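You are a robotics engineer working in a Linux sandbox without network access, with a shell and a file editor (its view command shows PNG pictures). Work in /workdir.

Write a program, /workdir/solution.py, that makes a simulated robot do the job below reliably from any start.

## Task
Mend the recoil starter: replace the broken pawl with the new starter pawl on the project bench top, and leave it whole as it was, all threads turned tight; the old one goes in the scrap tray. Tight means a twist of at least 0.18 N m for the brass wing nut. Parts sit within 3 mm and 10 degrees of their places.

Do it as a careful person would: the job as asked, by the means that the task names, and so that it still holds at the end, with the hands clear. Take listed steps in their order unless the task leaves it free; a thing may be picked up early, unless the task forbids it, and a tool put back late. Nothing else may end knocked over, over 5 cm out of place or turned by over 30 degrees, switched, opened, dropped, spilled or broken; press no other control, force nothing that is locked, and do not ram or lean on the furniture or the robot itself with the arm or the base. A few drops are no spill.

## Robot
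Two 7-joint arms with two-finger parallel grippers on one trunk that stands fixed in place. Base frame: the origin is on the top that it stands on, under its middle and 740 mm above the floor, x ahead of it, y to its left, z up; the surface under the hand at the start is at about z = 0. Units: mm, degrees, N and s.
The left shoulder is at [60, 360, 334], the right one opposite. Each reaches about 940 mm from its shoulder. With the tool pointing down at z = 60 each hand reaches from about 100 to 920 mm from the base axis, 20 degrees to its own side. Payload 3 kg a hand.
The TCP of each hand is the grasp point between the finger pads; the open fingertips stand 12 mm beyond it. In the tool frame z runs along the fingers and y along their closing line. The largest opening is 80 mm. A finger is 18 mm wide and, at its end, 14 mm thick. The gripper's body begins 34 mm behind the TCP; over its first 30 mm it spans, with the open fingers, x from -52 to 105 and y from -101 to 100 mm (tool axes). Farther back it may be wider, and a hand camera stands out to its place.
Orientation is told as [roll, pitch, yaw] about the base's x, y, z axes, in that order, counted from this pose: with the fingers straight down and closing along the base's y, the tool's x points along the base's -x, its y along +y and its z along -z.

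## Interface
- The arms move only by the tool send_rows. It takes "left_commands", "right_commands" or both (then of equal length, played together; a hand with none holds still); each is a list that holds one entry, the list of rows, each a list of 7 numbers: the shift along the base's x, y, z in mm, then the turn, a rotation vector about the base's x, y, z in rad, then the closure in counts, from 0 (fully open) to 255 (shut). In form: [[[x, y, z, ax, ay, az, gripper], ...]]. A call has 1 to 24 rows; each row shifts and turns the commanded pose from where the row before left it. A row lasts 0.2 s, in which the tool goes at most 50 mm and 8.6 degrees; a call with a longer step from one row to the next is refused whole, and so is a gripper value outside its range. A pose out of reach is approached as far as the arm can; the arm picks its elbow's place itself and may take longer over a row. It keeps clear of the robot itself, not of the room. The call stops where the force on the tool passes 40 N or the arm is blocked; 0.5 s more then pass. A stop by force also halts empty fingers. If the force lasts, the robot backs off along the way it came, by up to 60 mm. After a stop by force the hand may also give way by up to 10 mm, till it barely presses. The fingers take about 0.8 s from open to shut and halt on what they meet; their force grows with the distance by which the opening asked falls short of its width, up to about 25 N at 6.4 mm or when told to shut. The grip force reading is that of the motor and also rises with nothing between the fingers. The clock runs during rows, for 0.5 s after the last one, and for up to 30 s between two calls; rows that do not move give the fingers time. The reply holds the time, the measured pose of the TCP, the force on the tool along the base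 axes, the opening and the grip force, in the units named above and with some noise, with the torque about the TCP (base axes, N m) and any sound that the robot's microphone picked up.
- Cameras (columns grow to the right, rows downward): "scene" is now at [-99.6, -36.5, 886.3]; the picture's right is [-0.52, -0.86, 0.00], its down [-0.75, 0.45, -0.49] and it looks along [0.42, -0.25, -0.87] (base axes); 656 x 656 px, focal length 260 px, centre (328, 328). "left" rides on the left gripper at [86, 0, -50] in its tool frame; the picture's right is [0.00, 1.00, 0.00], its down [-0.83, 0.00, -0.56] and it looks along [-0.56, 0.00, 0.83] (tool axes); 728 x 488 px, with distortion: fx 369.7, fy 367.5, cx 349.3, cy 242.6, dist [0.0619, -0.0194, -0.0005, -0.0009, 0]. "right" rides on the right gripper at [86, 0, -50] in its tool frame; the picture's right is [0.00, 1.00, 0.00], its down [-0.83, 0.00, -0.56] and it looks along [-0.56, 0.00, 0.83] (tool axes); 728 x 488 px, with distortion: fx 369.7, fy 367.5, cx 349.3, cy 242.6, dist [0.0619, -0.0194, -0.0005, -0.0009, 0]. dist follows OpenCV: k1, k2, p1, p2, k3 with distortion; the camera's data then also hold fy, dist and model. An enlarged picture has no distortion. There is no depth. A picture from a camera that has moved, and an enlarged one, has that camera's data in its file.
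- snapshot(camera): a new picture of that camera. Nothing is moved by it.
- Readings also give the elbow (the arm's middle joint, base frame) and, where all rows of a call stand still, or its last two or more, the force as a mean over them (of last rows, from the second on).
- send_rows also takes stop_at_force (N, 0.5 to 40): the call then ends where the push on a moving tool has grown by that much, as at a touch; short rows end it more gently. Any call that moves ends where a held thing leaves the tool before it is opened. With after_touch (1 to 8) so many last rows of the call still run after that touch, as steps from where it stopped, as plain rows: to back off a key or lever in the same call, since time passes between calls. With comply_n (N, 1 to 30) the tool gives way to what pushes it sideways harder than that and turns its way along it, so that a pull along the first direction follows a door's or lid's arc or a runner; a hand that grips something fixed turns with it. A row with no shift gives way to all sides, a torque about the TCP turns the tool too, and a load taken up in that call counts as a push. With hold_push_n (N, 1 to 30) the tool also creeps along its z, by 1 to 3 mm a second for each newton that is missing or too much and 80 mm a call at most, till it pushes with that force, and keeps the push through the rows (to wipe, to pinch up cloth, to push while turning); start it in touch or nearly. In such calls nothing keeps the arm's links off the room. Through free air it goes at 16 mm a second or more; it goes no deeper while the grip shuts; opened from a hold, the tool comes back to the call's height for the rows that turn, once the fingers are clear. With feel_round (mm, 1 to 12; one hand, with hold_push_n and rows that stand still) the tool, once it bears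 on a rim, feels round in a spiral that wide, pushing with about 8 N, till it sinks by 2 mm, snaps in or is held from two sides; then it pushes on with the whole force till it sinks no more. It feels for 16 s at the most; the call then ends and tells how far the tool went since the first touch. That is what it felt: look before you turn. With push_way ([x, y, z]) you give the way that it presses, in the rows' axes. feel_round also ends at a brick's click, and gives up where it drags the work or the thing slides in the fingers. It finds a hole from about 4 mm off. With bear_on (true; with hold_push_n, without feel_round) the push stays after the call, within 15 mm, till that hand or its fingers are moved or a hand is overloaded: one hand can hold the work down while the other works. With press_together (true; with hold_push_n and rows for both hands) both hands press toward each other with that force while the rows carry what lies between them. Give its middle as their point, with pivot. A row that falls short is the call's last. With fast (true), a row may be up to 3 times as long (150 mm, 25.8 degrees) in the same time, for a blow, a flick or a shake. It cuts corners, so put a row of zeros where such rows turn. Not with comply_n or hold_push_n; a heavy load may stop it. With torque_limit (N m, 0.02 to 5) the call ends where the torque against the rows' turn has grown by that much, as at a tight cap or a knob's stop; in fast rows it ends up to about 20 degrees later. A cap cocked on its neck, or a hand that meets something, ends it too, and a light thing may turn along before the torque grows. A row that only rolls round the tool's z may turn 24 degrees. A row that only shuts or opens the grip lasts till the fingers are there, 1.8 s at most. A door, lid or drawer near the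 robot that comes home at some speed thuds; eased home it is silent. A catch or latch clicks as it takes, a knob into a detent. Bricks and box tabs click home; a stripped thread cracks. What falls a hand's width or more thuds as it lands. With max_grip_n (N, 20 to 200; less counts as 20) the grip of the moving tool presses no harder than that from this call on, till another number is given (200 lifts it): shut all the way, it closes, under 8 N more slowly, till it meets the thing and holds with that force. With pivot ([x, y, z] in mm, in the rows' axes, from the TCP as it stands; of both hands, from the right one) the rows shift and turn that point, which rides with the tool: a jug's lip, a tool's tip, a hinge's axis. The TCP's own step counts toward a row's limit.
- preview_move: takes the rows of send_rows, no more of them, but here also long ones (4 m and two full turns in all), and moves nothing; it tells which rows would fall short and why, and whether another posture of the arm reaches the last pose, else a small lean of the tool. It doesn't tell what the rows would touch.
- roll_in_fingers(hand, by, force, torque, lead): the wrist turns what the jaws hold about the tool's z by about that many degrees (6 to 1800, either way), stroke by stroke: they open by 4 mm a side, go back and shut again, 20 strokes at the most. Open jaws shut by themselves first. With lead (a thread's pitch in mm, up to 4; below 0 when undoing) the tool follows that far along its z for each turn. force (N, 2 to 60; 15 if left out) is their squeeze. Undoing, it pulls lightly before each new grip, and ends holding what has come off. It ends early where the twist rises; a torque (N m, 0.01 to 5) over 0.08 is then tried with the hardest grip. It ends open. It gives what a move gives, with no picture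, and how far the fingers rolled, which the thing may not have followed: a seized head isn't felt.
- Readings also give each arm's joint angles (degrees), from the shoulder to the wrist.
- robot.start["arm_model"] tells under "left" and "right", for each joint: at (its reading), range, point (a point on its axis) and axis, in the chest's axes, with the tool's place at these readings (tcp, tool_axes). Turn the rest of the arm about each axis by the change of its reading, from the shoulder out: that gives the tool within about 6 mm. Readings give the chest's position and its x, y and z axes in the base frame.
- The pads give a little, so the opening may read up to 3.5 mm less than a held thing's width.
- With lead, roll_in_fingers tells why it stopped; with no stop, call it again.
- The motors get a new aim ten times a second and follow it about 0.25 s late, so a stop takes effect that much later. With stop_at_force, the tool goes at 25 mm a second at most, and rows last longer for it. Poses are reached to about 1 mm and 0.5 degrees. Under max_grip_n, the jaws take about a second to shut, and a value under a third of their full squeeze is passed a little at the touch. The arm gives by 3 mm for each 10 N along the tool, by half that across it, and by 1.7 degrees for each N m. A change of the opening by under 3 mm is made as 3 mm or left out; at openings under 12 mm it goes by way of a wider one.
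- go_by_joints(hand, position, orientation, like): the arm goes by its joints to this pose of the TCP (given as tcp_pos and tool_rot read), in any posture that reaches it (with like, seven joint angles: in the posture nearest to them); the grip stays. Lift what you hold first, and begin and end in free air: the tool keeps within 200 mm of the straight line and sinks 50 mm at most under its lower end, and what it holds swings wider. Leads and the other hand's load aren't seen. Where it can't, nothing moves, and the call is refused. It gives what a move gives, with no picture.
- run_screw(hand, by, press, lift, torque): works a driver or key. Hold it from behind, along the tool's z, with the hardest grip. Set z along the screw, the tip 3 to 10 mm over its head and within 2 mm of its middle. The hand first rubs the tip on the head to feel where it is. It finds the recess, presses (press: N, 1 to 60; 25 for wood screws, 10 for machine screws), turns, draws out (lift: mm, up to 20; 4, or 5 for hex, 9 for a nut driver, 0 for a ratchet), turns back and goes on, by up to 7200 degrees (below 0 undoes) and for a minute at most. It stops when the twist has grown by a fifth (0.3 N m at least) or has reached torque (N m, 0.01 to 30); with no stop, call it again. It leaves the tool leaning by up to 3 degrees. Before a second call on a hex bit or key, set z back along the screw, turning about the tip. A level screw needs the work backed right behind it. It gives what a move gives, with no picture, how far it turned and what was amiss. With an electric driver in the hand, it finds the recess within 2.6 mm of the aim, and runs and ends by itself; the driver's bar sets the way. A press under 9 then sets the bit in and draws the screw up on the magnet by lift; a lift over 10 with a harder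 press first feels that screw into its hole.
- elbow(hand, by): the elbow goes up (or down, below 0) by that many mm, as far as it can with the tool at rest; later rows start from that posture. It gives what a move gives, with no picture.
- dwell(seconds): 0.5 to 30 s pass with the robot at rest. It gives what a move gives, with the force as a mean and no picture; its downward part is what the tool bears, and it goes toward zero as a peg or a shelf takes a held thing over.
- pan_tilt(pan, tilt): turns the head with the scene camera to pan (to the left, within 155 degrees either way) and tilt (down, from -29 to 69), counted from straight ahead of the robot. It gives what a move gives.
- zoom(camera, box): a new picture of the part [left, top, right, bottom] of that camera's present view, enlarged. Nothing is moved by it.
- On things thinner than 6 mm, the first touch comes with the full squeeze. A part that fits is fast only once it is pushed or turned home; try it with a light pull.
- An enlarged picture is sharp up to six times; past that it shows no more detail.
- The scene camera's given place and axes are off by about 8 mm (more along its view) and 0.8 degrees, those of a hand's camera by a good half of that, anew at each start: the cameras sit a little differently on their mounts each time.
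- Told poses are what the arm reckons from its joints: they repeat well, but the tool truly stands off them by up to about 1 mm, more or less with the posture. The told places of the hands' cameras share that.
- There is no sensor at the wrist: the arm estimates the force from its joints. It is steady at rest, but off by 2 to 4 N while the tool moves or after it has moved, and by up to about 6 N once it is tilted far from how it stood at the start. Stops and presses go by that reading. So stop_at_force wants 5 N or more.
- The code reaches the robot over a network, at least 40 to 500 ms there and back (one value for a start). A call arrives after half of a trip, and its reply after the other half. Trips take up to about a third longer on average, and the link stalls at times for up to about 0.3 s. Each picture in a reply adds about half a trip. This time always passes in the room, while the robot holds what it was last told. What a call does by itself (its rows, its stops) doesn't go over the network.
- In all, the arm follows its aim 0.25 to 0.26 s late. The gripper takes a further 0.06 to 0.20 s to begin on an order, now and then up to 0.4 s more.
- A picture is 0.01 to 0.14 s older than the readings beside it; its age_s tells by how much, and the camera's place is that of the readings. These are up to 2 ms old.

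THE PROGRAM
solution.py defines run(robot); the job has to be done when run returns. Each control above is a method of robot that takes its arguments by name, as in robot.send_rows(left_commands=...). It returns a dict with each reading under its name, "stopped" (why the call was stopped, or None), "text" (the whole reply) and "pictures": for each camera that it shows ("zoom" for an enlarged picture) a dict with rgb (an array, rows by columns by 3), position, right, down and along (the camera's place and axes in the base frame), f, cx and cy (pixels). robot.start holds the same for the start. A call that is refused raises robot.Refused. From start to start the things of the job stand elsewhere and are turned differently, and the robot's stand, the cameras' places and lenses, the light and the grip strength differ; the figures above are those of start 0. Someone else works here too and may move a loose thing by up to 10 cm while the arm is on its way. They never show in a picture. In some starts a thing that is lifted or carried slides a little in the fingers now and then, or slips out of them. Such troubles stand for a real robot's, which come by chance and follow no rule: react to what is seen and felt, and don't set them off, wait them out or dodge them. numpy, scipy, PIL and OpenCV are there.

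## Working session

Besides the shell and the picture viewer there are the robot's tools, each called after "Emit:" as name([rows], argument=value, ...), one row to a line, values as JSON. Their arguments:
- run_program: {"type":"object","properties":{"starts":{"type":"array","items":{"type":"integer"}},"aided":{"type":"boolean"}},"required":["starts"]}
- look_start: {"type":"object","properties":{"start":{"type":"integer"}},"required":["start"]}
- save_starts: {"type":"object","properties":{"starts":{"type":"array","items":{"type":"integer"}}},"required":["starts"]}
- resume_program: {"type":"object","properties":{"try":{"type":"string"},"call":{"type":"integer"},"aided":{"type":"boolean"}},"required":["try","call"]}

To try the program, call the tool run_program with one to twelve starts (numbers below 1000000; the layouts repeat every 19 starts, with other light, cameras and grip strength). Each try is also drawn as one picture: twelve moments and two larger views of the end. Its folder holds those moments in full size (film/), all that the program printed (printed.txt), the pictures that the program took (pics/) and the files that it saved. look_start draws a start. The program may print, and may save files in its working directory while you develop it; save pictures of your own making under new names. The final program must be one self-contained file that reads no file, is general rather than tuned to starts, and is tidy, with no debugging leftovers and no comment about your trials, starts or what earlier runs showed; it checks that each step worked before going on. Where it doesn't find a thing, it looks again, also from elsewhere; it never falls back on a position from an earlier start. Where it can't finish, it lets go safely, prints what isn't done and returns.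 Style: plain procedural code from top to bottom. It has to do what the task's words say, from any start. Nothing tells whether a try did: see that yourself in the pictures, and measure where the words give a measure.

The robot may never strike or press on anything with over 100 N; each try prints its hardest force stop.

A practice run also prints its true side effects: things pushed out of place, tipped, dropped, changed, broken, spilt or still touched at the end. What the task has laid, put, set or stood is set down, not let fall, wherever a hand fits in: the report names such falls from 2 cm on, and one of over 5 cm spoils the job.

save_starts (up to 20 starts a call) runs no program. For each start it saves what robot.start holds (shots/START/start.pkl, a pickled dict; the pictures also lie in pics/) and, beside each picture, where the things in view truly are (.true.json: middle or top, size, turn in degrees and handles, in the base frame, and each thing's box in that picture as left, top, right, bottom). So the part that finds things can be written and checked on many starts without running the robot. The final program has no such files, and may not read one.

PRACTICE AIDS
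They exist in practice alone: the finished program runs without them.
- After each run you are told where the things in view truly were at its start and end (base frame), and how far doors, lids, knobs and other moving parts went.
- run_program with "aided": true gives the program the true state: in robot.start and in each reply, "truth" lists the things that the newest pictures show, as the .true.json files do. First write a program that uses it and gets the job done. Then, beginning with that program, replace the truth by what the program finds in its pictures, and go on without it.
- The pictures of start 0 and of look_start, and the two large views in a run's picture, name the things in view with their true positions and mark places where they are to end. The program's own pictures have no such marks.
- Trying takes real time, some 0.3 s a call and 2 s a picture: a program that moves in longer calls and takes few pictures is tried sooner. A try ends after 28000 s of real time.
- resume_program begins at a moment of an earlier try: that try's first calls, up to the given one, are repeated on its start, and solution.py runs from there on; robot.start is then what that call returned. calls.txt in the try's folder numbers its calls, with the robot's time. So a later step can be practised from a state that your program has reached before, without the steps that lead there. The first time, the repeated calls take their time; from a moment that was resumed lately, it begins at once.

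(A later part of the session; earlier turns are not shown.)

```bash
cd /workdir && cat src/40_motion.py src/50_find.py
```

```text
# ---------------------------------------------------------------- moving the hands
# A hand's pose is that of its TCP, with z up and the camera behind (at -x) while the fingers point down.

MIDDLE_YAW = {"left": -100.0, "right": 10.0}
STILL = [0.0] * 6


class Unfinished(Exception):
    """The job can't go on."""


def hand_pose(job, hand):
    now = job["now"]
    pose = pose_at(*now[hand + "_tcp_pos"])
    pose[:3, :3] = Rotation.from_euler("xyz", now[hand + "_tool_rot"], degrees=True).as_matrix()
    return pose


def hand_yaw(job, hand):
    return nearest_angle(yaw_of(hand_pose(job, hand)), MIDDLE_YAW[hand])


def raised(pose, by):
    return pose_at(0, 0, by) @ pose


def between(hand, start, goal, shares):
    """Poses on the straight line between two, the wrist turning the way that stays within its range."""
    ends = []
    for pose in start, goal:
        yaw = nearest_angle(yaw_of(pose), MIDDLE_YAW[hand])
        lean = Rotation.from_matrix((pose_at(0, 0, 0, -yaw) @ pose)[:3, :3]).as_rotvec(degrees=True)
        ends.append(np.array([*pose[:3, 3], yaw, *lean]))
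    steps = [ends[0] + share * (ends[1] - ends[0]) for share in shares]
    return [pose_at(*step[:4], step[4:]) for step in steps], np.linalg.norm((ends[1] - ends[0])[3:])


def send(job, hand, rows, width=None, **options):
    """Play rows of shift and turn with the jaws at an opening; returns why the robot stopped, if it did."""
    if width is not None:
        job["width"][hand] = width
    closure = float(np.clip(255 * (1 - job["width"][hand] / 80), 0, 255))
    rows = [[*map(float, row), closure] for row in rows]
    for first in range(0, len(rows), 24):
        job["now"] = job["robot"].send_rows(**{hand + "_commands": [rows[first:first + 24]]}, **options)
        if job["now"]["stopped"]:
            break
    return job["now"]["stopped"]


def move(job, hand, *poses, width=None, step=30.0, **options):
    """Go through poses on straight lines and come to rest; returns why the robot stopped, if it did."""
    rows = []
    for start, goal in zip((hand_pose(job, hand), *poses), poses):
        _, turn = between(hand, start, goal, [])
        count = int(max(np.linalg.norm((goal - start)[:3, 3]) / step, turn / 8)) + 1
        path, _ = between(hand, start, goal, np.linspace(0, 1, count + 1))
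        rows += [[*(b - a)[:3, 3], *Rotation.from_matrix(b[:3, :3] @ a[:3, :3].T).as_rotvec()]
                 for a, b in zip(path, path[1:])]
    return send(job, hand, rows + [STILL], width, **options)


def clear_height(job, pose):
    """How high the TCP has to be there for the fingers and what they hold to pass over the things."""
    distance = np.hypot(*(pose - job["starter"])[:2, 3])
    return np.interp(distance, [80, 130, 170, 210], [122, 88, 88, 55])


def travel(job, hand, goal, width=None):
    """Go up, across and down to a pose; True if the hand got there with all that it held."""
    for _ in range(3):
        start = hand_pose(job, hand)
        count = int(np.hypot(*(goal - start)[:2, 3]) / 28) + 2
        path, _ = between(hand, start, goal, np.linspace(0, 1, count))
        path = [raised(pose, max(0, clear_height(job, pose) - pose[2, 3])) for pose in path]
        stopped = move(job, hand, *path, goal, width=width)
        if job["held"][hand] and not holding(job, hand):
            return False
        if not stopped:
            return True
        move(job, hand, raised(hand_pose(job, hand), 30))
        set_elbow(job, hand)
    raise Unfinished(f"the {hand} arm's way is barred")


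def settle(job, hand, goal, within=0.3):
    """Bring the hand exactly over a pose. Small steps stick in the joints, so each try comes down from above."""
    for _ in range(5):
        here = hand_pose(job, hand)
        turn = Rotation.from_matrix(here[:3, :3] @ goal[:3, :3].T).magnitude()
        if np.hypot(*(here - goal)[:2, 3]) < within and abs((here - goal)[2, 3]) < 1.5 and turn < 0.012:
            return
        move(job, hand, raised(goal, 6), goal, step=3)


def lower(job, hand, height):
    """Go gently down to a height, or till something bears; returns how far above it the hand ended."""
    for _ in range(3):
        gap = hand_pose(job, hand)[2, 3] - height
        count = int(gap / 1.3) + 1
        if gap < 1.2 or not send(job, hand, [[0, 0, -gap / count, 0, 0, 0]] * count, stop_at_force=6):
            break
    return hand_pose(job, hand)[2, 3] - height


def grip(job, hand, width):
    send(job, hand, [STILL], width)
    return job["now"][hand + "_width"]


def holding(job, hand):
    return job["width"][hand] == 0 and job["now"][hand + "_width"] > 2


def go_by_joints(job, hand, position, orientation, like):
    """Go to a pose in the posture nearest to given joint angles; False if the robot finds no way there."""
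    try:
        job["now"] = job["robot"].go_by_joints(hand=hand, position=position, orientation=orientation, like=like)
    except job["robot"].Refused:
        return False
    return not job["now"]["stopped"]


def set_elbow(job, hand):
    """In free air, swing the left elbow inward: turning the wrist clockwise swings it out toward the post."""
    now = job["now"]
    joints = np.array(now[hand + "_joint angles"])
    swing = -12 - 0.18 * hand_yaw(job, hand) - joints[2]
    if hand == "left" and abs(swing) > 5:
        like = joints + swing * np.array([-1, 0, 1, 0, -0.8, 0, 0.5])
        go_by_joints(job, hand, now[hand + "_tcp_pos"], now[hand + "_tool_rot"], like.tolist())
# ---------------------------------------------------------------- finding things

SURE = 0.55
LOOKOUTS = {"left": [(320, -130, 250, -70), (300, -220, 250, -10), (240, -60, 220, -60), (330, -100, 220, -150)],
            "right": [(420, -400, 220, -20), (380, -300, 220, -30), (450, -520, 220, 20)]}


def starter_shape(job, without=None):
    """The starter with the parts that are on it now."""
    shape = HOUSING + SPINDLE + [piece for seat in SEATS for piece in placed(PIN_AND_RIBS, seat)]
    for name, pose in job["on"].items():
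        if name != without:
            shape = shape + placed(PARTS[name]["shape"], pose)
    return shape


def behind(view, shape, pose):
    """The view with a shape at a pose counted among what hides other things."""
    return dict(view, screens=view["screens"] + placed(shape, np.linalg.inv(view["frame"]) @ pose))


def survey_starter(job):
    """Find the starter from high up."""
    for lookout in LOOKOUTS["left"]:
        move(job, "left", raised(hand_pose(job, "left"), max(0, 200 - hand_pose(job, "left")[2, 3])),
             pose_at(*lookout))
        view = look(job, "left")
        ahead = pose_at(*carry_points(view["hand"], [110, 0, 0])[:2], 0)
        _, pose = max((locate(view, RIM, raised(ahead, z), 240, 0, (8, 8, 4)) for z in (-4, 0, 4)),
                      key=lambda match: match[0])
        score, pose = locate(view, HOUSING, pose, 6, 180, (8, 8, 4, 5))
        if score > SURE:
            job["starter"] = pose_at(*pose[:2, 3], 0, yaw_of(pose))
            return
    raise Unfinished("the starter can't be found")


def calibrate_on_starter(job):
    """Look at the starter from several sides, to learn its place and that of the left camera on its hand."""
    for _ in range(3):
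        x, y = job["starter"][:2, 3]
        travel(job, "left", pose_at(x, y, 190, -60))
        set_elbow(job, "left")
        views = [look(job, "left")]
        for dx, dy, z, yaw in (-10, 45, 135, -5), (35, -20, 135, -60), (-15, 30, 135, -120), (0, 0, 130, -185):
            travel(job, "left", pose_at(x + dx, y + dy, z, yaw))
            views.append(look(job, "left"))
        plate = placed(PLATE[:1], job["on"]["guide plate"])
        pose = calibrate(job, "left", views, RIM[:1] + plate, job["starter"], (10, 8, 6, 4, 3))
        job["starter"] = calibrate(job, "left", views, HOUSING + plate, pose, (2.5, 1.5, 1, 0.6, 0.6))
        if min(agreement(view, HOUSING + plate, job["starter"]) for view in views) > SURE:
            return
        job["mount"]["left"] = MOUNT
        survey_starter(job)
    raise Unfinished("the starter can't be made out")


def see_starter(job):
    """Note where the starter stands now, from where the left hand is. Returns the view, or None
    if it had to be sought from elsewhere."""
    view = look(job, "left")
    if job["held"]["left"]:
        name, held = job["held"]["left"]
        view = behind(view, PARTS[name]["shape"], view["hand"] @ held)
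    _, pose = locate(view, RIM, job["starter"], 14, 0)
    score, pose = locate(view, HOUSING, pose, 2, 8)
    if score < SURE:
        survey_starter(job)
        return None
    _, pose = refine([view], starter_shape(job, "wing nut"), pose, (2, 2, 0.5, 2), (1, 0.6, 0.6))
    job["starter"] = pose
    return view


def middle_of(name, pose):
    return carry_points(pose, joined(PARTS[name]["shape"])["points"]).mean(0)


def see_part(job, hand, name, radius=12):
    """Look closely for a part where it is thought to be, and note its pose; True if it is there."""
    part, pose = PARTS[name], job["at"][name]
    view = behind(look(job, hand, middle_of(name, pose), part["size"] + radius), starter_shape(job), job["starter"])
    score, pose = locate(view, part["shape"], pose, radius, part["period"] / 2)
    if score > SURE:
        job["at"][name] = pose
    return score > SURE


def seek(job, hand, name):
    """Look for a loose part from above, from one side after another, and note its pose."""
    part, near = PARTS[name], job["at"][name]
    for turn in 0, -70, 60:
        yaw = MIDDLE_YAW[hand] + 50 + turn
        travel(job, hand, pose_at(*near[:2, 3], 190, yaw) @ pose_at(-20, 0, 0), part["opening"])
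        view = look(job, hand)
        for _, hint in candidates(view, part["shape"], near, 170, part["period"] / 2)[:4]:
            close = behind(look(job, hand, middle_of(name, hint), part["size"] + 15), starter_shape(job),
                           job["starter"])
            matches = [locate(close, part["shape"], along_sight(close, hint, level), 6, part["period"] / 2)
                       for level in (0, 12)]
            score, pose = max(matches, key=lambda match: match[0])
            if score > SURE:
                job["at"][name] = pose
                return
    raise Unfinished(f"the {name} can't be found")


def see_held(job, hand):
    """Note how the part lies in the fingers; False if it is no longer there."""
    name, held = job["held"][hand]
    if not holding(job, hand):
        return False
    pose = hand_pose(job, hand) @ held
    view = behind(look(job, hand, middle_of(name, pose), PARTS[name]["size"] + 6), starter_shape(job), job["starter"])
    score, pose = refine([view], PARTS[name]["shape"], pose, (3, 3, 1.5, 8, 4, 4), (4, 2.5, 1.5, 1, 0.6, 0.6))
    job["held"][hand] = name, np.linalg.inv(view["hand"]) @ pose
    return True
```

```bash
cd /workdir && cat src/60_handle.py src/70_nut.py src/80_job.py; cat dev/dbg.py dev/mk.sh
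```

```text
# ---------------------------------------------------------------- taking and placing parts

def grasp_on(hand, name, pose):
    """The hand's pose for taking a part, turned the way that suits the wrist."""
    goal = pose @ PARTS[name]["grasp"]
    easy = MIDDLE_YAW[hand] + 15
    return pose_at(*goal[:3, 3], nearest_angle(yaw_of(goal), easy, 180) if PARTS[name]["period"] else easy)


def close_on(job, hand, name, pose, goal):
    """Come down round a part that lies at a pose and shut the jaws; True if they have it."""
    move(job, hand, raised(goal, 12), width=PARTS[name]["opening"])
    settle(job, hand, raised(goal, 12), 0.6)
    if lower(job, hand, goal[2, 3]) < 2 and abs(grip(job, hand, 0) - PARTS[name]["across"]) < 3:
        job["held"][hand] = name, np.linalg.inv(hand_pose(job, hand)) @ pose
        return True
    grip(job, hand, PARTS[name]["opening"])
    move(job, hand, raised(goal, 30))
    return False


def let_go(job, hand):
    """Open the jaws, note where the part is thought to be, and rise clear."""
    name, held = job["held"][hand]
    job["at"][name] = hand_pose(job, hand) @ held
    job["held"][hand] = None
    grip(job, hand, PARTS[name]["opening"])
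    move(job, hand, raised(hand_pose(job, hand), 30))


def pick_up(job, hand, name):
    """Take a loose part from wherever it lies."""
    for _ in range(6):
        travel(job, hand, raised(grasp_on(hand, name, job["at"][name]), 35), PARTS[name]["opening"])
        if not see_part(job, hand, name):
            seek(job, hand, name)
        elif close_on(job, hand, name, job["at"][name], grasp_on(hand, name, job["at"][name])):
            move(job, hand, raised(hand_pose(job, hand), 15))
            if see_held(job, hand):
                return
            let_go(job, hand)
    raise Unfinished(f"the {name} can't be picked up")


def hand_for(job, hand, pose, yaw):
    """The hand's pose that brings the held part to a pose; of those alike, the one nearest to a yaw."""
    name, held = job["held"][hand]
    period = PARTS[name]["period"]
    if held[2, 2] > np.cos(np.radians(2.5)):
        held = pose_at(*carry_points(held, [0, 0, 5]), yaw_of(held)) @ pose_at(0, 0, -5)
    first = yaw_of(pose @ np.linalg.inv(held))
    turn = (nearest_angle(first, yaw, period) if period else yaw) - first
    return pose @ pose_at(0, 0, 0, turn) @ np.linalg.inv(held)


def free_spot(job):
    """A clear place on the bench, between the arms."""
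    spots = np.array([(x, y) for x in range(220, 321, 10) for y in range(-100, 31, 10) if np.hypot(x - 60, y - 360) > 400])
    room = np.hypot(*(spots - job["starter"][:2, 3]).T) - 180
    room = np.minimum(room, np.hypot(*(spots - job["board"][:2, 3]).T) - 110)
    for name, pose in job["at"].items():
        if name not in job["on"]:
            room = np.minimum(room, np.hypot(*(spots - pose[:2, 3]).T) - PARTS[name]["size"] - 45)
    return spots[np.argmax(np.minimum(room, 0) - 0.01 * np.hypot(*(spots - job["starter"][:2, 3]).T))]


def set_down(job, hand, place, yaw):
    """Stand the held part at a point, the hand at a yaw; True if it stayed in the fingers till then."""
    def goal():
        return hand_for(job, hand, pose_at(*place, yaw + yaw_of(job["held"][hand][1])), yaw)

    kept = travel(job, hand, raised(goal(), 12)) and see_held(job, hand)
    if kept:
        move(job, hand, raised(goal(), 6))
        lower(job, hand, goal()[2, 3] - 2)
    let_go(job, hand)
    return kept


def lift_off(job, name):
    """Draw the held part off its pin or stud; True if it came."""
    top = hand_pose(job, "left")[2, 3] + PARTS[name]["lift"]
    for _ in range(2):
        count = int(top - hand_pose(job, "left")[2, 3]) + 1
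        if not send(job, "left", [[0, 0, 1, 0, 0, 0]] * count + [STILL], stop_at_force=6):
            return True
    return False


def hover_over(job, goal_of):
    """Bring the left hand to a pose that depends on the starter's, and see that the starter is there."""
    for _ in range(4):
        if not travel(job, "left", goal_of(job["starter"])):
            return False
        before = job["starter"]
        if see_starter(job) and np.linalg.norm((job["starter"] - before)[:3, 3]) < 8:
            return True
    raise Unfinished("the starter can't be made out")


def take_off(job, name):
    """Lift a part off the starter and stand it on the bench."""
    for _ in range(4):
        grip(job, "left", PARTS[name]["opening"])
        hover_over(job, lambda starter: raised(grasp_on("left", name, starter @ job["on"][name]), 48))
        pose = job["starter"] @ job["on"][name]
        if not close_on(job, "left", name, pose, grasp_on("left", name, pose)):
            continue
        if lift_off(job, name) and holding(job, "left"):
            del job["on"][name]
            set_down(job, "left", (*free_spot(job), 0), -60)
            return
        let_go(job, "left")
    raise Unfinished(f"the {name} won't come off")


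def put_on(job, name, home, yaw):
    """Fetch a loose part and lower it over its pin or stud to a pose on the starter."""
    lift = PARTS[name]["lift"] - (home[2, 3] - NUT_Z if name == "wing nut" else 0)

    def goal(starter):
        return hand_for(job, "left", starter @ home, yaw)

    for _ in range(6):
        if not job["held"]["left"]:
            pick_up(job, "left", name)
        if not (hover_over(job, lambda starter: raised(goal(starter), max(lift + 8, 105 - goal(starter)[2, 3])))
                and not move(job, "left", raised(goal(job["starter"]), lift + 2)) and see_held(job, "left")):
            let_go(job, "left")
            continue
        settle(job, "left", raised(goal(job["starter"]), lift))
        if lower(job, "left", goal(job["starter"])[2, 3] - 1.5) < 3:
            let_go(job, "left")
            job["on"][name] = home
            return
        move(job, "left", raised(hand_pose(job, "left"), lift))
    raise Unfinished(f"the {name} won't go on")
# ---------------------------------------------------------------- turning the wing nut

STROKE = (-200.0, -20.0)
TIGHT = 0.45


def see_nut(job):
    """Note the starter's place, and the height and turn of the nut on its stud."""
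    for _ in range(3):
        view = see_starter(job)
        if view:
            view = behind(view, starter_shape(job, "wing nut"), job["starter"])
            guess = job["starter"] @ job["on"]["wing nut"]
            trials = [pose_at(*guess[:3, 3], yaw_of(pose)) for _, pose in candidates(view, NUT, guess, 1, 90)]
            score, pose = max((refine([view], NUT, pose, (0.15, 0.15, 2, 10)) for pose in [guess] + trials),
                              key=lambda match: match[0])
            if score > 0.4:
                pose = np.linalg.inv(job["starter"]) @ pose
                job["on"]["wing nut"] = pose_at(0, 0, pose[2, 3], yaw_of(pose))
                return pose[2, 3]
        travel(job, "left", pose_at(*job["starter"][:2, 3], 125, hand_yaw(job, "left") / 2))
    raise Unfinished("the wing nut can't be seen on its stud")


def grip_nut(job, way):
    """Swing the open fingers round the nut to the start of a stroke and shut them on its hub.
    Returns the degrees that the stroke can go: anticlockwise for way 1, clockwise for -1."""
    first, last = STROKE[::way]
    for _ in range(4):
        nut = job["starter"] @ job["on"]["wing nut"]
        goal = pose_at(*(nut @ PARTS["wing nut"]["grasp"])[:3, 3], nearest_angle(yaw_of(nut), first + 75 * way, 180))
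        if np.linalg.norm((hand_pose(job, "left") - goal)[:3, 3]) > 4:
            move(job, "left", raised(goal, 25))
            move(job, "left", goal, step=3, stop_at_force=8)
        else:
            move(job, "left", goal)
        if (np.linalg.norm((hand_pose(job, "left") - goal)[:3, 3]) < 2.5
                and abs(grip(job, "left", 0) - PARTS["wing nut"]["across"]) < 2):
            job["held"]["left"] = "wing nut", np.linalg.inv(hand_pose(job, "left")) @ nut
            return last - hand_yaw(job, "left")
        grip(job, "left", PARTS["wing nut"]["opening"])
        travel(job, "left", raised(goal, 35))
        see_nut(job)
    raise Unfinished("the wing nut can't be gripped")


def turn_nut(job, degrees, **options):
    """Turn the gripped nut, the hand following its thread."""
    count = int(abs(degrees) / 20) + 1
    row = np.array([0, 0, PITCH * degrees / 360, 0, 0, np.radians(degrees)]) / count
    return send(job, "left", [row] * count, **options)


def release_nut(job):
    """Open the fingers and see where the nut has got to; returns its height."""
    nut = np.linalg.inv(job["starter"]) @ hand_pose(job, "left") @ job["held"]["left"][1]
    job["on"]["wing nut"] = pose_at(0, 0, np.clip(nut[2, 3], NUT_Z, THREAD_Z), yaw_of(nut))
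    job["held"]["left"] = None
    send(job, "left", [STILL] * 3, PARTS["wing nut"]["opening"])
    return see_nut(job)


def approach_nut(job):
    grip(job, "left", PARTS["wing nut"]["opening"])
    hover_over(job, lambda starter: pose_at(*starter[:2, 3], 135, np.clip(hand_yaw(job, "left"), *STROKE)))
    set_elbow(job, "left")
    return see_nut(job)


def unscrew_nut(job):
    height = approach_nut(job)
    for _ in range(24):
        stroke = grip_nut(job, 1)
        turn_nut(job, stroke)
        if height + PITCH * stroke / 360 > THREAD_Z - 0.3 and lift_off(job, "wing nut"):
            del job["on"]["wing nut"]
            set_down(job, "left", (*free_spot(job), 0), -60)
            return
        height = release_nut(job)
    raise Unfinished("the wing nut won't come off")


def wind_till_tight(job, stroke):
    """Turn in small steps till the twist has risen well over the reading of a nut that turns freely."""
    twists = job["twists"]
    for _ in range(int(-stroke / 6)):
        turn_nut(job, -6)
        twists.append(job["now"]["left_torque"][2])
        if len(twists) > 1 and np.mean(twists[-2:]) - np.clip(np.percentile(twists, 30), -0.2, 0.2) > TIGHT:
            return True
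    return False


def screw_nut_down(job):
    height = approach_nut(job)
    for _ in range(24):
        stroke = grip_nut(job, -1)
        if height > NUT_Z + 1.4:
            turn_nut(job, stroke, torque_limit=0.8)
            height = release_nut(job)
            continue
        tight = wind_till_tight(job, stroke)
        twist = np.mean(job["twists"][-2:])
        height = release_nut(job)
        twist -= job["now"]["left_torque"][2]
        if tight and twist > 0.3 and height < NUT_Z + 0.8:
            print(f"The wing nut is tight, at about {twist:.2f} N m.")
            return
    raise Unfinished("the wing nut isn't tight")
# ---------------------------------------------------------------- the job

RIGHT_REST = pose_at(430, -620, 350)
RIGHT_ASIDE = [339, -765, 352], [0, 0, 14], [17, -25, -65, 125, -25, 70, -50]
RIGHT_READY = [430, -620, 350], [0, 0, 0], [-35, -15, 0, 135, 0, 60, -35]
LEFT_REST = [pose_at(250, 0, 300, -60), pose_at(230, 180, 500, -45)]


def begin(job):
    """Move the right hand aside, and find the starter and the new pawl."""
    move(job, "right", RIGHT_REST)
    go_by_joints(job, "right", *RIGHT_ASIDE)
    move(job, "left", pose_at(350, -120, hand_pose(job, "left")[2, 3]))
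    survey_starter(job)
    calibrate_on_starter(job)
    job["at"]["new pawl"] = pose_at(230, -100, 12)
    seek(job, "left", "new pawl")
    job["board"] = job["at"]["new pawl"]


def open_starter(job):
    unscrew_nut(job)
    take_off(job, "guide plate")


def swap_pawl(job):
    """See which of the two pawls is the broken one, take it out and put the new one in its seat."""
    hover_over(job, lambda starter: pose_at(*starter[:2, 3], 122, nearest_angle(yaw_of(starter) + 90, -80, 180)))
    view = behind(look(job, "left", carry_points(job["starter"], [0, 0, 55]), 36), SPINDLE, job["starter"])
    leads = [refine([view], STUMP, job["starter"] @ seat, (0.5, 0.5, 0.3, 2))[0]
             - refine([view], PAWL, job["starter"] @ seat, (0.5, 0.5, 0.3, 2))[0] for seat in SEATS]
    seat = SEATS[np.argmax(leads)]
    job["on"].update({"broken pawl": seat, "sound pawl": SEATS[np.argmin(leads)]})
    take_off(job, "broken pawl")
    put_on(job, "new pawl", seat, -60)


def close_starter(job):
    put_on(job, "guide plate", pose_at(0, 0, PLATE_Z), -60)
    put_on(job, "wing nut", pose_at(0, 0, THREAD_Z), -30)
    screw_nut_down(job)
    move(job, "left", raised(hand_pose(job, "left"), 50))


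def find_tray(job):
    for lookout in LOOKOUTS["right"]:
        travel(job, "right", pose_at(*lookout))
        view = look(job, "right")
        score, pose = locate(view, TRAY, pose_at(*carry_points(view["hand"], [90, 0, 0])[:2], 0), 170, 90, (8, 8, 4, 5))
        if score > SURE:
            return pose
    raise Unfinished("the scrap tray can't be found")


def scrap_broken_pawl(job):
    """The left arm makes room, and the right one, which reaches the tray, lays the broken pawl in it."""
    name = "broken pawl"
    travel(job, "left", LEFT_REST[0])
    move(job, "left", LEFT_REST[1])
    go_by_joints(job, "right", *RIGHT_READY)
    tray = find_tray(job)
    views = []
    for dx, dy, z, yaw in (0, 0, 170, 0), (-20, -20, 130, 70), (10, 20, 130, -70):
        travel(job, "right", pose_at(tray[0, 3] + dx, tray[1, 3] + dy, z, yaw))
        views.append(look(job, "right"))
    tray = calibrate(job, "right", views, TRAY, pose_at(*tray[:2, 3], 0, yaw_of(tray)), (10, 7, 5, 3, 2, 1, 1))
    pick_up(job, "right", name)
    set_down(job, "right", (*tray[:2, 3], 4), 0)
    move(job, "right", raised(hand_pose(job, "right"), 100))


def run(robot):
    job = {"robot": robot, "now": robot.start, "starter": None, "board": None, "twists": [],
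           "mount": {"left": MOUNT, "right": MOUNT}, "width": {"left": 80, "right": 80},
           "lens": {hand: make_view(robot.start["pictures"][hand], MOUNT) for hand in ("left", "right")},
           "held": {"left": None, "right": None}, "at": {},
           "on": {"guide plate": pose_at(0, 0, PLATE_Z), "wing nut": pose_at(0, 0, NUT_Z)}}
    steps = [begin, open_starter, swap_pawl, close_starter, scrap_broken_pawl]
    for number, step in enumerate(steps):
        try:
            step(job)
        except Unfinished as reason:
            print(f"Not finished: {reason}.")
            return
    print("Done.")
# ---- development helpers
import pickle, functools
np.set_printoptions(precision=2, suppress=True, linewidth=200)
N = [0, 0, 0]
LOG = open('log.txt', 'w')
def log(*a): print('  ' * N[2] + ' '.join(map(str, a)), file=LOG, flush=True)
def pp(p):
    return '(%.1f %.1f %.1f|%.1f t%.1f)' % (*p[:3, 3], yaw_of(p), np.degrees(np.arccos(np.clip(p[2, 2], -1, 1))))
def fmt(a):
    if isinstance(a, np.ndarray) and a.shape == (4, 4): return pp(a)
    if isinstance(a, dict): return 'v%s' % a['n'] if 'n' in a else ''
    if isinstance(a, (list, tuple)):
        if a and isinstance(a[0], dict) and 'points' in a[0]: return next((k for k, v in globals().items() if v is a and k.isupper()), 'shape')
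        return '[' + ' '.join(fmt(x) for x in a[:6]) + ']'
    if isinstance(a, float): return '%.2f' % a
    if callable(a): return ''
    return str(a)
_look = look
def look(job, hand, at=None, half=0.0):
    v = _look(job, hand, at, half)
    N[0] += 1; v['n'] = N[0]
    cv2.imwrite('v%03d.png' % N[0], v['rgb'][:, :, ::-1])
    pickle.dump(dict(hand=v['hand'], side=hand, mount=job['mount'][hand], lens=v['lens'], dist=v['dist'], width=job['now'][hand + '_width'], truth=job['now'].get('truth'),
                     job={k: job[k] for k in ('starter', 'on', 'at', 'held')}), open('v%03d.pkl' % N[0], 'wb'))
    log('look v%d' % N[0], hand, pp(v['hand']))
    return v
SEEN = {}
_send = send
def send(job, hand, rows, width=None, **o):
    s = _send(job, hand, rows, width, **o); r = job['now']
    extra = [l for l in r['text'].split('\n') if l.strip() and not any(l.startswith(k) for k in ('left_', 'right_', 'clock', 'chest', 'head pan', 'stops so far', 'left joints', 'right joints', 'hardest press'))]
    log('send#%d' % N[1], hand[0], len(rows), 't', r['clock'], r[hand + '_tcp_pos'], r[hand + '_tool_rot'], 'F', r[hand + '_contact_force'], 'Tz', r[hand + '_torque'][2], 'w', r[hand + '_width'], 'q3', r[hand + '_joint angles'][2], 'el', r[hand + '_elbow'], ('!! ' + ' / '.join(extra)[:200]) if extra else '')
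    for t in r.get('truth') or []:
        if 'tilt' not in t or 'centre' not in t or 'yaw' not in t: continue
        key = t['name']; val = (t['centre'], t['yaw'], t['tilt'])
        old = SEEN.setdefault(key, [])
        if not any(np.abs(np.subtract(o[0], val[0])).max() < 2.5 and abs(nearest_angle(o[1] - val[1], 0)) < 3 and abs(o[2] - val[2]) < 3 for o in old[-(2 if key == 'starter pawl' else 1):]):
            old.append(val); log('      TRUTH', key, *val)
    return s
def traced(f, quiet=False):
    @functools.wraps(f)
    def g(*a, **k):
        args = ' '.join(x for x in map(fmt, a) if x)
        if not quiet: log('>', f.__name__, args)
        N[2] += 1
        try: r = f(*a, **k)
        finally: N[2] -= 1
        extra = ''
        if f.__name__ == 'see_held' and r: extra = pp(a[0]['held'][a[1]][1])
        if f.__name__ == 'see_starter': extra = pp(a[0]['starter'])
        if f.__name__ == 'see_nut': extra = pp(a[0]['on']['wing nut'])
        if f.__name__ == 'calibrate': extra = pp(a[0]['mount'][a[1]])
        if quiet or r is not None or extra: log('<', f.__name__, args if quiet else '', '=', fmt(r), extra)
        return r
    return g
for n in 'survey_starter calibrate_on_starter see_starter see_part seek see_held close_on let_go pick_up set_down lift_off take_off put_on see_nut grip_nut release_nut wind_till_tight find_tray set_elbow unscrew_nut screw_nut_down stand_up go_by_joints'.split():
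    if n in globals(): globals()[n] = traced(globals()[n])
for n in 'locate calibrate lower free_spot'.split(): globals()[n] = traced(globals()[n], True)
_refine = refine
def refine(views, shape, pose, *a):
    r = _refine(views, shape, pose, *a)
    if sys._getframe(1).f_back.f_code.co_name != 'locate' and sys._getframe(1).f_code.co_name != 'locate': log('  refine', fmt(views), fmt(shape), pp(pose), '->', '%.2f' % r[0], pp(r[1]))
    return r
import sys
def stage(f):
    @functools.wraps(f)
    def g(job):
        pickle.dump({k: v for k, v in job.items() if k not in ('robot', 'now', 'lens')}, open('state_%s.pkl' % f.__name__, 'wb'))
        log('=====', f.__name__, 'after call', N[1]); return f(job)
    return g
for n in 'begin open_starter swap_pawl close_starter scrap_broken_pawl'.split(): globals()[n] = stage(globals()[n])
class Counting:
    def __init__(self, robot): self._r = robot
    def __getattr__(self, k):
        a = getattr(self._r, k)
        if k in ('start', 'Refused'): return a
        def g(**kw):
            N[1] += 1
            return a(**kw)
        return g
_run = run
def run(robot):
    log(list(robot.start)); _run(Counting(robot))
#!/bin/bash
cd /workdir; : > solution.py
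for f in src/*.py "$@"; do cat $f >> solution.py; printf '\n\n' >> solution.py; done
python -m py_compile solution.py
```

```bash
cd /workdir && ls runs | tail -20; ls runs/020_start34 | head -30; cat dev/vlib.py dev/q3.py dev/lay.py; nproc; free -g
```

```text
011_start4
012_start4
013_start4
014_start4
015_start4
016_start4
017_start0
017_start1
017_start2
018_start0
018_start1
019_start0
020_start19
020_start22
020_start23
020_start29
020_start30
020_start33
020_start34
020_start35
calls.txt
film
film.png
log.txt
pics
printed.txt
solution.py
state_begin.pkl
state_close_starter.pkl
state_open_starter.pkl
state_scrap_broken_pawl.pkl
state_swap_pawl.pkl
v001.pkl
v001.png
v002.pkl
v002.png
v003.pkl
v003.png
v004.pkl
v004.png
v005.pkl
v005.png
v006.pkl
v006.png
v007.pkl
v007.png
v008.pkl
v008.png
v009.pkl
v009.png
import glob, pickle, os
src=''.join(open(f).read()+'\n\n' for f in sorted(glob.glob('/workdir/src/*.py')))
exec(compile(src,'solution','exec'))
np.set_printoptions(precision=2,suppress=True,linewidth=200)
def load(f): return pickle.load(open(f if f.endswith('.pkl') else f+'.pkl','rb'))
def told(pic):
    F=np.eye(4); F[:3,:3]=np.stack([pic['right'],pic['down'],pic['along']],1); F[:3,3]=pic['position']; return F
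def draw(view, shape, pose, im=None, col=(0,255,0), k=1):
    im = view['rgb'].copy() if im is None else im
    _,px,_,_=outline_in(view,shape,np.linalg.inv(view['frame'])@pose)
    for u,v in px: cv2.circle(im,(int(round(u*16)),int(round(v*16))),12,col,-1,cv2.LINE_AA,4)
    return im
def save(name, ims, cols=2, w=None):
    ims=list(ims)
    if w: ims=[cv2.resize(i,(w,int(i.shape[0]*w/i.shape[1])),interpolation=cv2.INTER_AREA) for i in ims]
    H=max(i.shape[0] for i in ims); W=max(i.shape[1] for i in ims)
    ims=[np.pad(i,((0,H-i.shape[0]),(0,W-i.shape[1]),(0,0))) for i in ims]
    while len(ims)%cols: ims.append(ims[0]*0)
    cv2.imwrite(name,np.vstack([np.hstack(ims[i:i+cols]) for i in range(0,len(ims),cols)])[:,:,::-1])
def view_of(run, n, mount=None, screens=True):
    d = load(f'runs/{run}/v{n:03d}')
    rgb = cv2.imread(f'runs/{run}/v{n:03d}.png')[:, :, ::-1].copy()
    m = d['mount'] if mount is None else mount
    fx, fy, cx, cy = d['lens']
    v = make_view(dict(rgb=rgb, f=fx, fy=fy, cx=cx, cy=cy, dist=d['dist']), d['hand'] @ m, placed(fingers_at(d['width']), np.linalg.inv(m)) if screens else [])
    v.update(hand=d['hand'], truth=d['truth'], width=d['width'], n=n, mount=m)
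    return v
def pp(p):
    return '(%.2f %.2f %.2f | %.1f tilt %.1f)' % (*p[:3, 3], yaw_of(p), np.degrees(np.arccos(np.clip(p[2, 2], -1, 1))))
def fit_ring(V, P, R, z, scr=(), reach=(1.0,.6,.4,.3), xy=False):
    sh=[ring(R,0,max(.4,R/25))]
    def terms(y):
        o=[]
        for v,p in zip(V,P):
            C=np.linalg.inv(v['frame'])@p
            o.append((dict(v,screens=v['screens']+placed(scr,C)),sh,C@pose_at(y[2],y[3],y[1])@np.diag([y[0]/R,y[0]/R,1,1])))
        return o
    return fit_edges(terms,[R,z,0,0],[1,1]+[1 if xy else 1e-3]*2,reach)
def tri(obs):
    A=np.zeros((3,3)); b=np.zeros(3); rays=[]
    for v,P,(u,w) in obs:
        F=np.linalg.inv(P)@v['frame']; fx,fy,cx,cy=v['lens']
        d=F[:3,:3]@[(u-cx)/fx,(w-cy)/fy,1]; d/=np.linalg.norm(d); M=np.eye(3)-np.outer(d,d); A+=M; b+=M@F[:3,3]; rays.append((M,F[:3,3]))
    x=np.linalg.solve(A,b); return x,max(np.linalg.norm(M@(x-o)) for M,o in rays)
def onz(v,P,u,w,z):
    F=np.linalg.inv(P)@v['frame']; fx,fy,cx,cy=v['lens']
    d=F[:3,:3]@[(u-cx)/fx,(w-cy)/fy,1]; return F[:3,3]+d*(z-F[2,3])/d[2]
def fit_box(V, P, b, scr=(), reach=(3,2,1.5,1,.6), spread=3, top_only=False):
    b=np.array(b,float); sh=[box(*b,2)]
    if top_only: sh=[line([(b[0],b[2],b[5]),(b[1],b[2],b[5]),(b[1],b[3],b[5]),(b[0],b[3],b[5])],2,True)]
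    def A(y):
        M=np.eye(4)
        for i in range(3):
            s=(y[2*i+1]-y[2*i])/(b[2*i+1]-b[2*i]); M[i,i]=s; M[i,3]=y[2*i]-s*b[2*i]
        return M
    def terms(y):
        o=[]
        for v,p in zip(V,P):
            C=np.linalg.inv(v['frame'])@p
            o.append((dict(v,screens=v['screens']+placed(scr,C)),sh,C@A(y)))
        return o
    return fit_edges(terms,b,[spread]*6,reach)
def old_view(run,name,mount):
    p=load(f'runs/{run}/{name}'); H=pose_at(*p['tcp']); H[:3,:3]=Rotation.from_euler('xyz',p['rot'],degrees=True).as_matrix()
    v=make_view(p,H@mount,placed(fingers_at(p['width']),np.linalg.inv(mount))); v.update(hand=H,truth=p['truth'],width=p['width']); return v
exec(open('/workdir/dev/vlib.py').read())
import sys
ims=[]
for a in sys.argv[2:]:
    run,n=a.split(':'); n=int(n)
    v=view_of(run,n); j=load(f'runs/{run}/v{n:03d}'); 
    h=j['job']['held'][j['side']]
    im=v['rgb'].copy()
    if h: im=draw(v,PARTS[h[0]]['shape'],v['hand']@h[1])
    cv2.putText(im,a,(5,25),0,.8,(255,255,0),2)
    ims.append(im)
save('/tmp/m.png',ims,int(sys.argv[1]),560)
import json,glob,numpy as np,cv2
ims=[]
for s in range(19):
    d={}
    for f in glob.glob(f'shots/{s}/pics/*.true.json'):
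        j=json.load(open(f))
        for t in (j if isinstance(j,list) else j.get('things',[])):
            if 'centre' in t and 'size' in t: d[t['name']]=t
    if s==0: print({k:(v['size'],list(v)) for k,v in d.items()})
    im=np.full((480,440,3),255,np.uint8)
    P=lambda x,y:(int((260-y)*0.5),int((900-x)*0.5))
    for x in range(0,901,100): cv2.line(im,P(x,260),P(x,-700),(225,225,225))
    for y in range(-600,201,100): cv2.line(im,P(0,y),P(900,y),(225,225,225) if y else (160,160,160))
    for k,t in d.items():
        a=np.radians(t['yaw']); R=np.array([[np.cos(a),-np.sin(a)],[np.sin(a),np.cos(a)]])
        c=np.array([[1,1],[1,-1],[-1,-1],[-1,1]])*np.array(t['size'][:2])/2@R.T+t['centre'][:2]
        cv2.polylines(im,[np.array([P(*p) for p in c])],True,(200,0,0) if k=='leaflet' else (0,0,0),1,cv2.LINE_AA)
    cv2.circle(im,P(60,-360),40,(0,0,200)); cv2.circle(im,P(400,100),3,(0,0,200),-1)
    cv2.putText(im,str(s),(5,20),0,.7,(0,0,0),2)
    ims.append(im)
ims.append(ims[0]*0)
cv2.imwrite('/tmp/m.png',np.vstack([np.hstack(ims[i:i+5]) for i in range(0,20,5)]))
2
               total        used        free      shared  buff/cache   available
Mem:               3           0           3           0           0           3
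Swap:              0           0           0
```

View /workdir/start0/pics/000_scene.png

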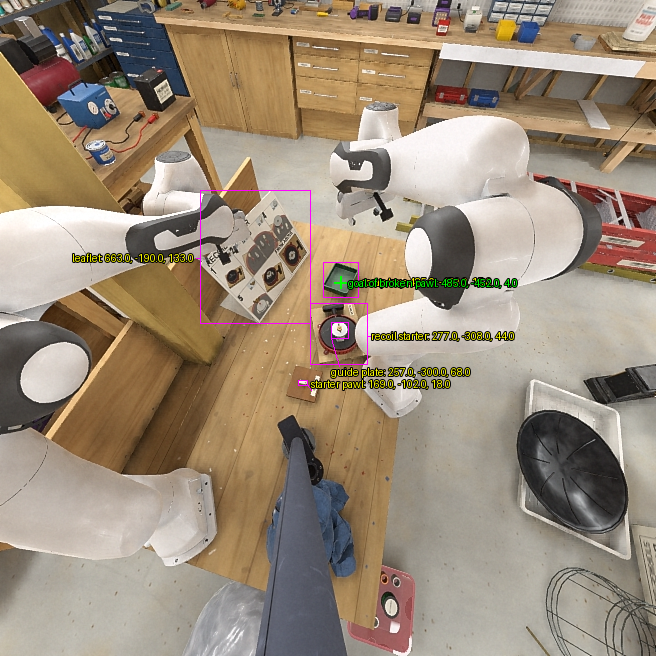

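```bash
cd /workdir && grep -v "send#" runs/020_start34/log.txt | cut -c1-170 | sed -n 1,200p | grep -n -E "see_held|=====|TRUTH|refine \[v[0-9]+\] (NUT|PLATE|STUMP|PAWL)" | head -90; ls runs/020_start34/v*.png | wc -l; tail -3 runs/020_start34/calls.txt | cut -c1-200
```

```text
2:===== begin after call 0
3:      TRUTH recoil starter [276.0, -317.0, 44.0] -62.0 0
4:      TRUTH guide plate [266.0, -297.0, 68.0] -62.0 0
5:      TRUTH brass wing nut [266.0, -297.0, 83.0] -62.0 0
6:      TRUTH broken pawl [277.0, -326.0, 55.0] -62.0 0
7:      TRUTH leaflet [648.0, -140.0, 133.0] -35.0 0
8:      TRUTH scrap tray [516.0, -435.0, 15.0] -58.0 0
11:      TRUTH parts board [179.0, -111.0, 6.0] -50.0 0
19:        TRUTH starter pawl [252.0, -270.0, 55.0] 118.0 0
20:        TRUTH starter pawl [184.0, -107.0, 18.0] -50.0 0
36:===== open_starter after call 20
54:      refine [v10] NUT (266.3 -297.0 74.0|-62.0 t0.0) -> 0.72 (266.3 -297.0 73.8|-61.7 t0.0)
55:      refine [v10] NUT (266.3 -297.0 74.0|-62.0 t0.0) -> 0.72 (266.3 -297.0 73.8|-61.7 t0.0)
59:        TRUTH brass wing nut [266.0, -297.0, 83.0] -21.0 0
68:        refine [v11] NUT (266.5 -297.2 73.8|-20.3 t0.0) -> 0.71 (266.4 -297.2 73.7|-20.1 t0.0)
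69:        refine [v11] NUT (266.5 -297.2 73.8|-20.3 t0.0) -> 0.71 (266.4 -297.2 73.7|-20.1 t0.0)
74:        TRUTH brass wing nut [266.0, -297.0, 84.0] 159.0 0
83:        refine [v12] NUT (266.3 -296.7 74.6|160.1 t0.0) -> 0.67 (266.3 -296.7 74.3|159.7 t0.0)
84:        refine [v12] NUT (266.3 -296.7 74.6|160.1 t0.0) -> 0.67 (266.3 -296.7 74.3|159.7 t0.0)
89:        TRUTH brass wing nut [266.0, -297.0, 84.0] -20.0 0
98:        refine [v13] NUT (266.3 -296.6 74.6|-19.6 t0.0) -> 0.68 (266.3 -296.6 74.9|-19.8 t0.0)
99:        refine [v13] NUT (266.3 -296.6 74.6|-19.6 t0.0) -> 0.68 (266.3 -296.6 74.9|-19.8 t0.0)
104:        TRUTH brass wing nut [266.0, -297.0, 85.0] 160.0 0
113:        refine [v14] NUT (266.4 -296.8 75.8|160.2 t0.0) -> 0.68 (266.4 -296.9 75.7|159.7 t0.0)
114:        refine [v14] NUT (266.4 -296.8 75.8|160.2 t0.0) -> 0.68 (266.4 -296.9 75.7|159.7 t0.0)
119:        TRUTH brass wing nut [266.0, -297.0, 85.0] -20.0 0
128:        refine [v15] NUT (266.4 -296.8 76.1|-19.8 t0.0) -> 0.69 (266.4 -296.8 76.2|-20.1 t0.0)
129:        refine [v15] NUT (266.4 -296.8 76.1|-19.8 t0.0) -> 0.69 (266.4 -296.8 76.2|-20.1 t0.0)
134:        TRUTH brass wing nut [266.0, -297.0, 86.0] 160.0 0
143:        refine [v16] NUT (266.3 -296.9 76.9|160.0 t0.0) -> 0.77 (266.3 -296.9 77.0|160.4 t0.0)
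144:        refine [v16] NUT (266.3 -296.9 76.9|160.0 t0.0) -> 0.77 (266.3 -296.9 77.0|160.4 t0.0)
149:        TRUTH brass wing nut [266.0, -297.0, 87.0] -20.0 0
158:        refine [v17] NUT (266.5 -296.4 77.5|-19.7 t0.0) -> 0.72 (266.5 -296.4 77.4|-20.0 t0.0)
159:        refine [v17] NUT (266.5 -296.4 77.5|-19.7 t0.0) -> 0.72 (266.5 -296.4 77.4|-20.0 t0.0)
164:        TRUTH brass wing nut [266.0, -297.0, 87.0] 160.0 0
173:        refine [v18] NUT (266.4 -296.8 78.2|160.6 t0.0) -> 0.72 (266.4 -296.8 78.0|160.2 t0.0)
174:        refine [v18] NUT (266.4 -296.8 78.2|160.6 t0.0) -> 0.72 (266.4 -296.8 78.0|160.2 t0.0)
179:        TRUTH brass wing nut [266.0, -297.0, 88.0] -21.0 0
188:        refine [v19] NUT (266.3 -296.7 78.6|-20.4 t0.0) -> 0.74 (266.3 -296.7 78.8|-20.6 t0.0)
189:        refine [v19] NUT (266.3 -296.7 78.6|-20.4 t0.0) -> 0.74 (266.3 -296.7 78.8|-20.6 t0.0)
194:        TRUTH brass wing nut [266.0, -297.0, 89.0] 159.0 0
63
356 636.5 s send_rows
357 637.7 s send_rows
358 639.4 s send_rows
```

```bash
cd /workdir && python dev/lay.py && python - <<'E'
import cv2
im=cv2.imread('/tmp/m.png'); print(im.shape)
cv2.imwrite('/tmp/m.png',cv2.resize(im,None,fx=.7,fy=.7,interpolation=cv2.INTER_AREA))
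E
```

```text
{'recoil starter': ([230.0, 176.0, 88.0], ['name', 'centre', 'size', 'yaw', 'tilt', 'foot_top_z']), 'guide plate': ([58.0, 58.0, 12.0], ['name', 'centre', 'size', 'yaw', 'tilt', 'foot_top_z']), 'starter pawl': ([11.0, 31.0, 11.0], ['name', 'centre', 'size', 'yaw', 'tilt', 'foot_top_z']), 'leaflet': ([420.0, 193.0, 265.0], ['name', 'centre', 'size', 'yaw', 'tilt', 'foot_top_z', 'box']), 'scrap tray': ([140.0, 110.0, 30.0], ['name', 'centre', 'size', 'yaw', 'tilt', 'foot_top_z'])}
(1920, 2200, 3)
```

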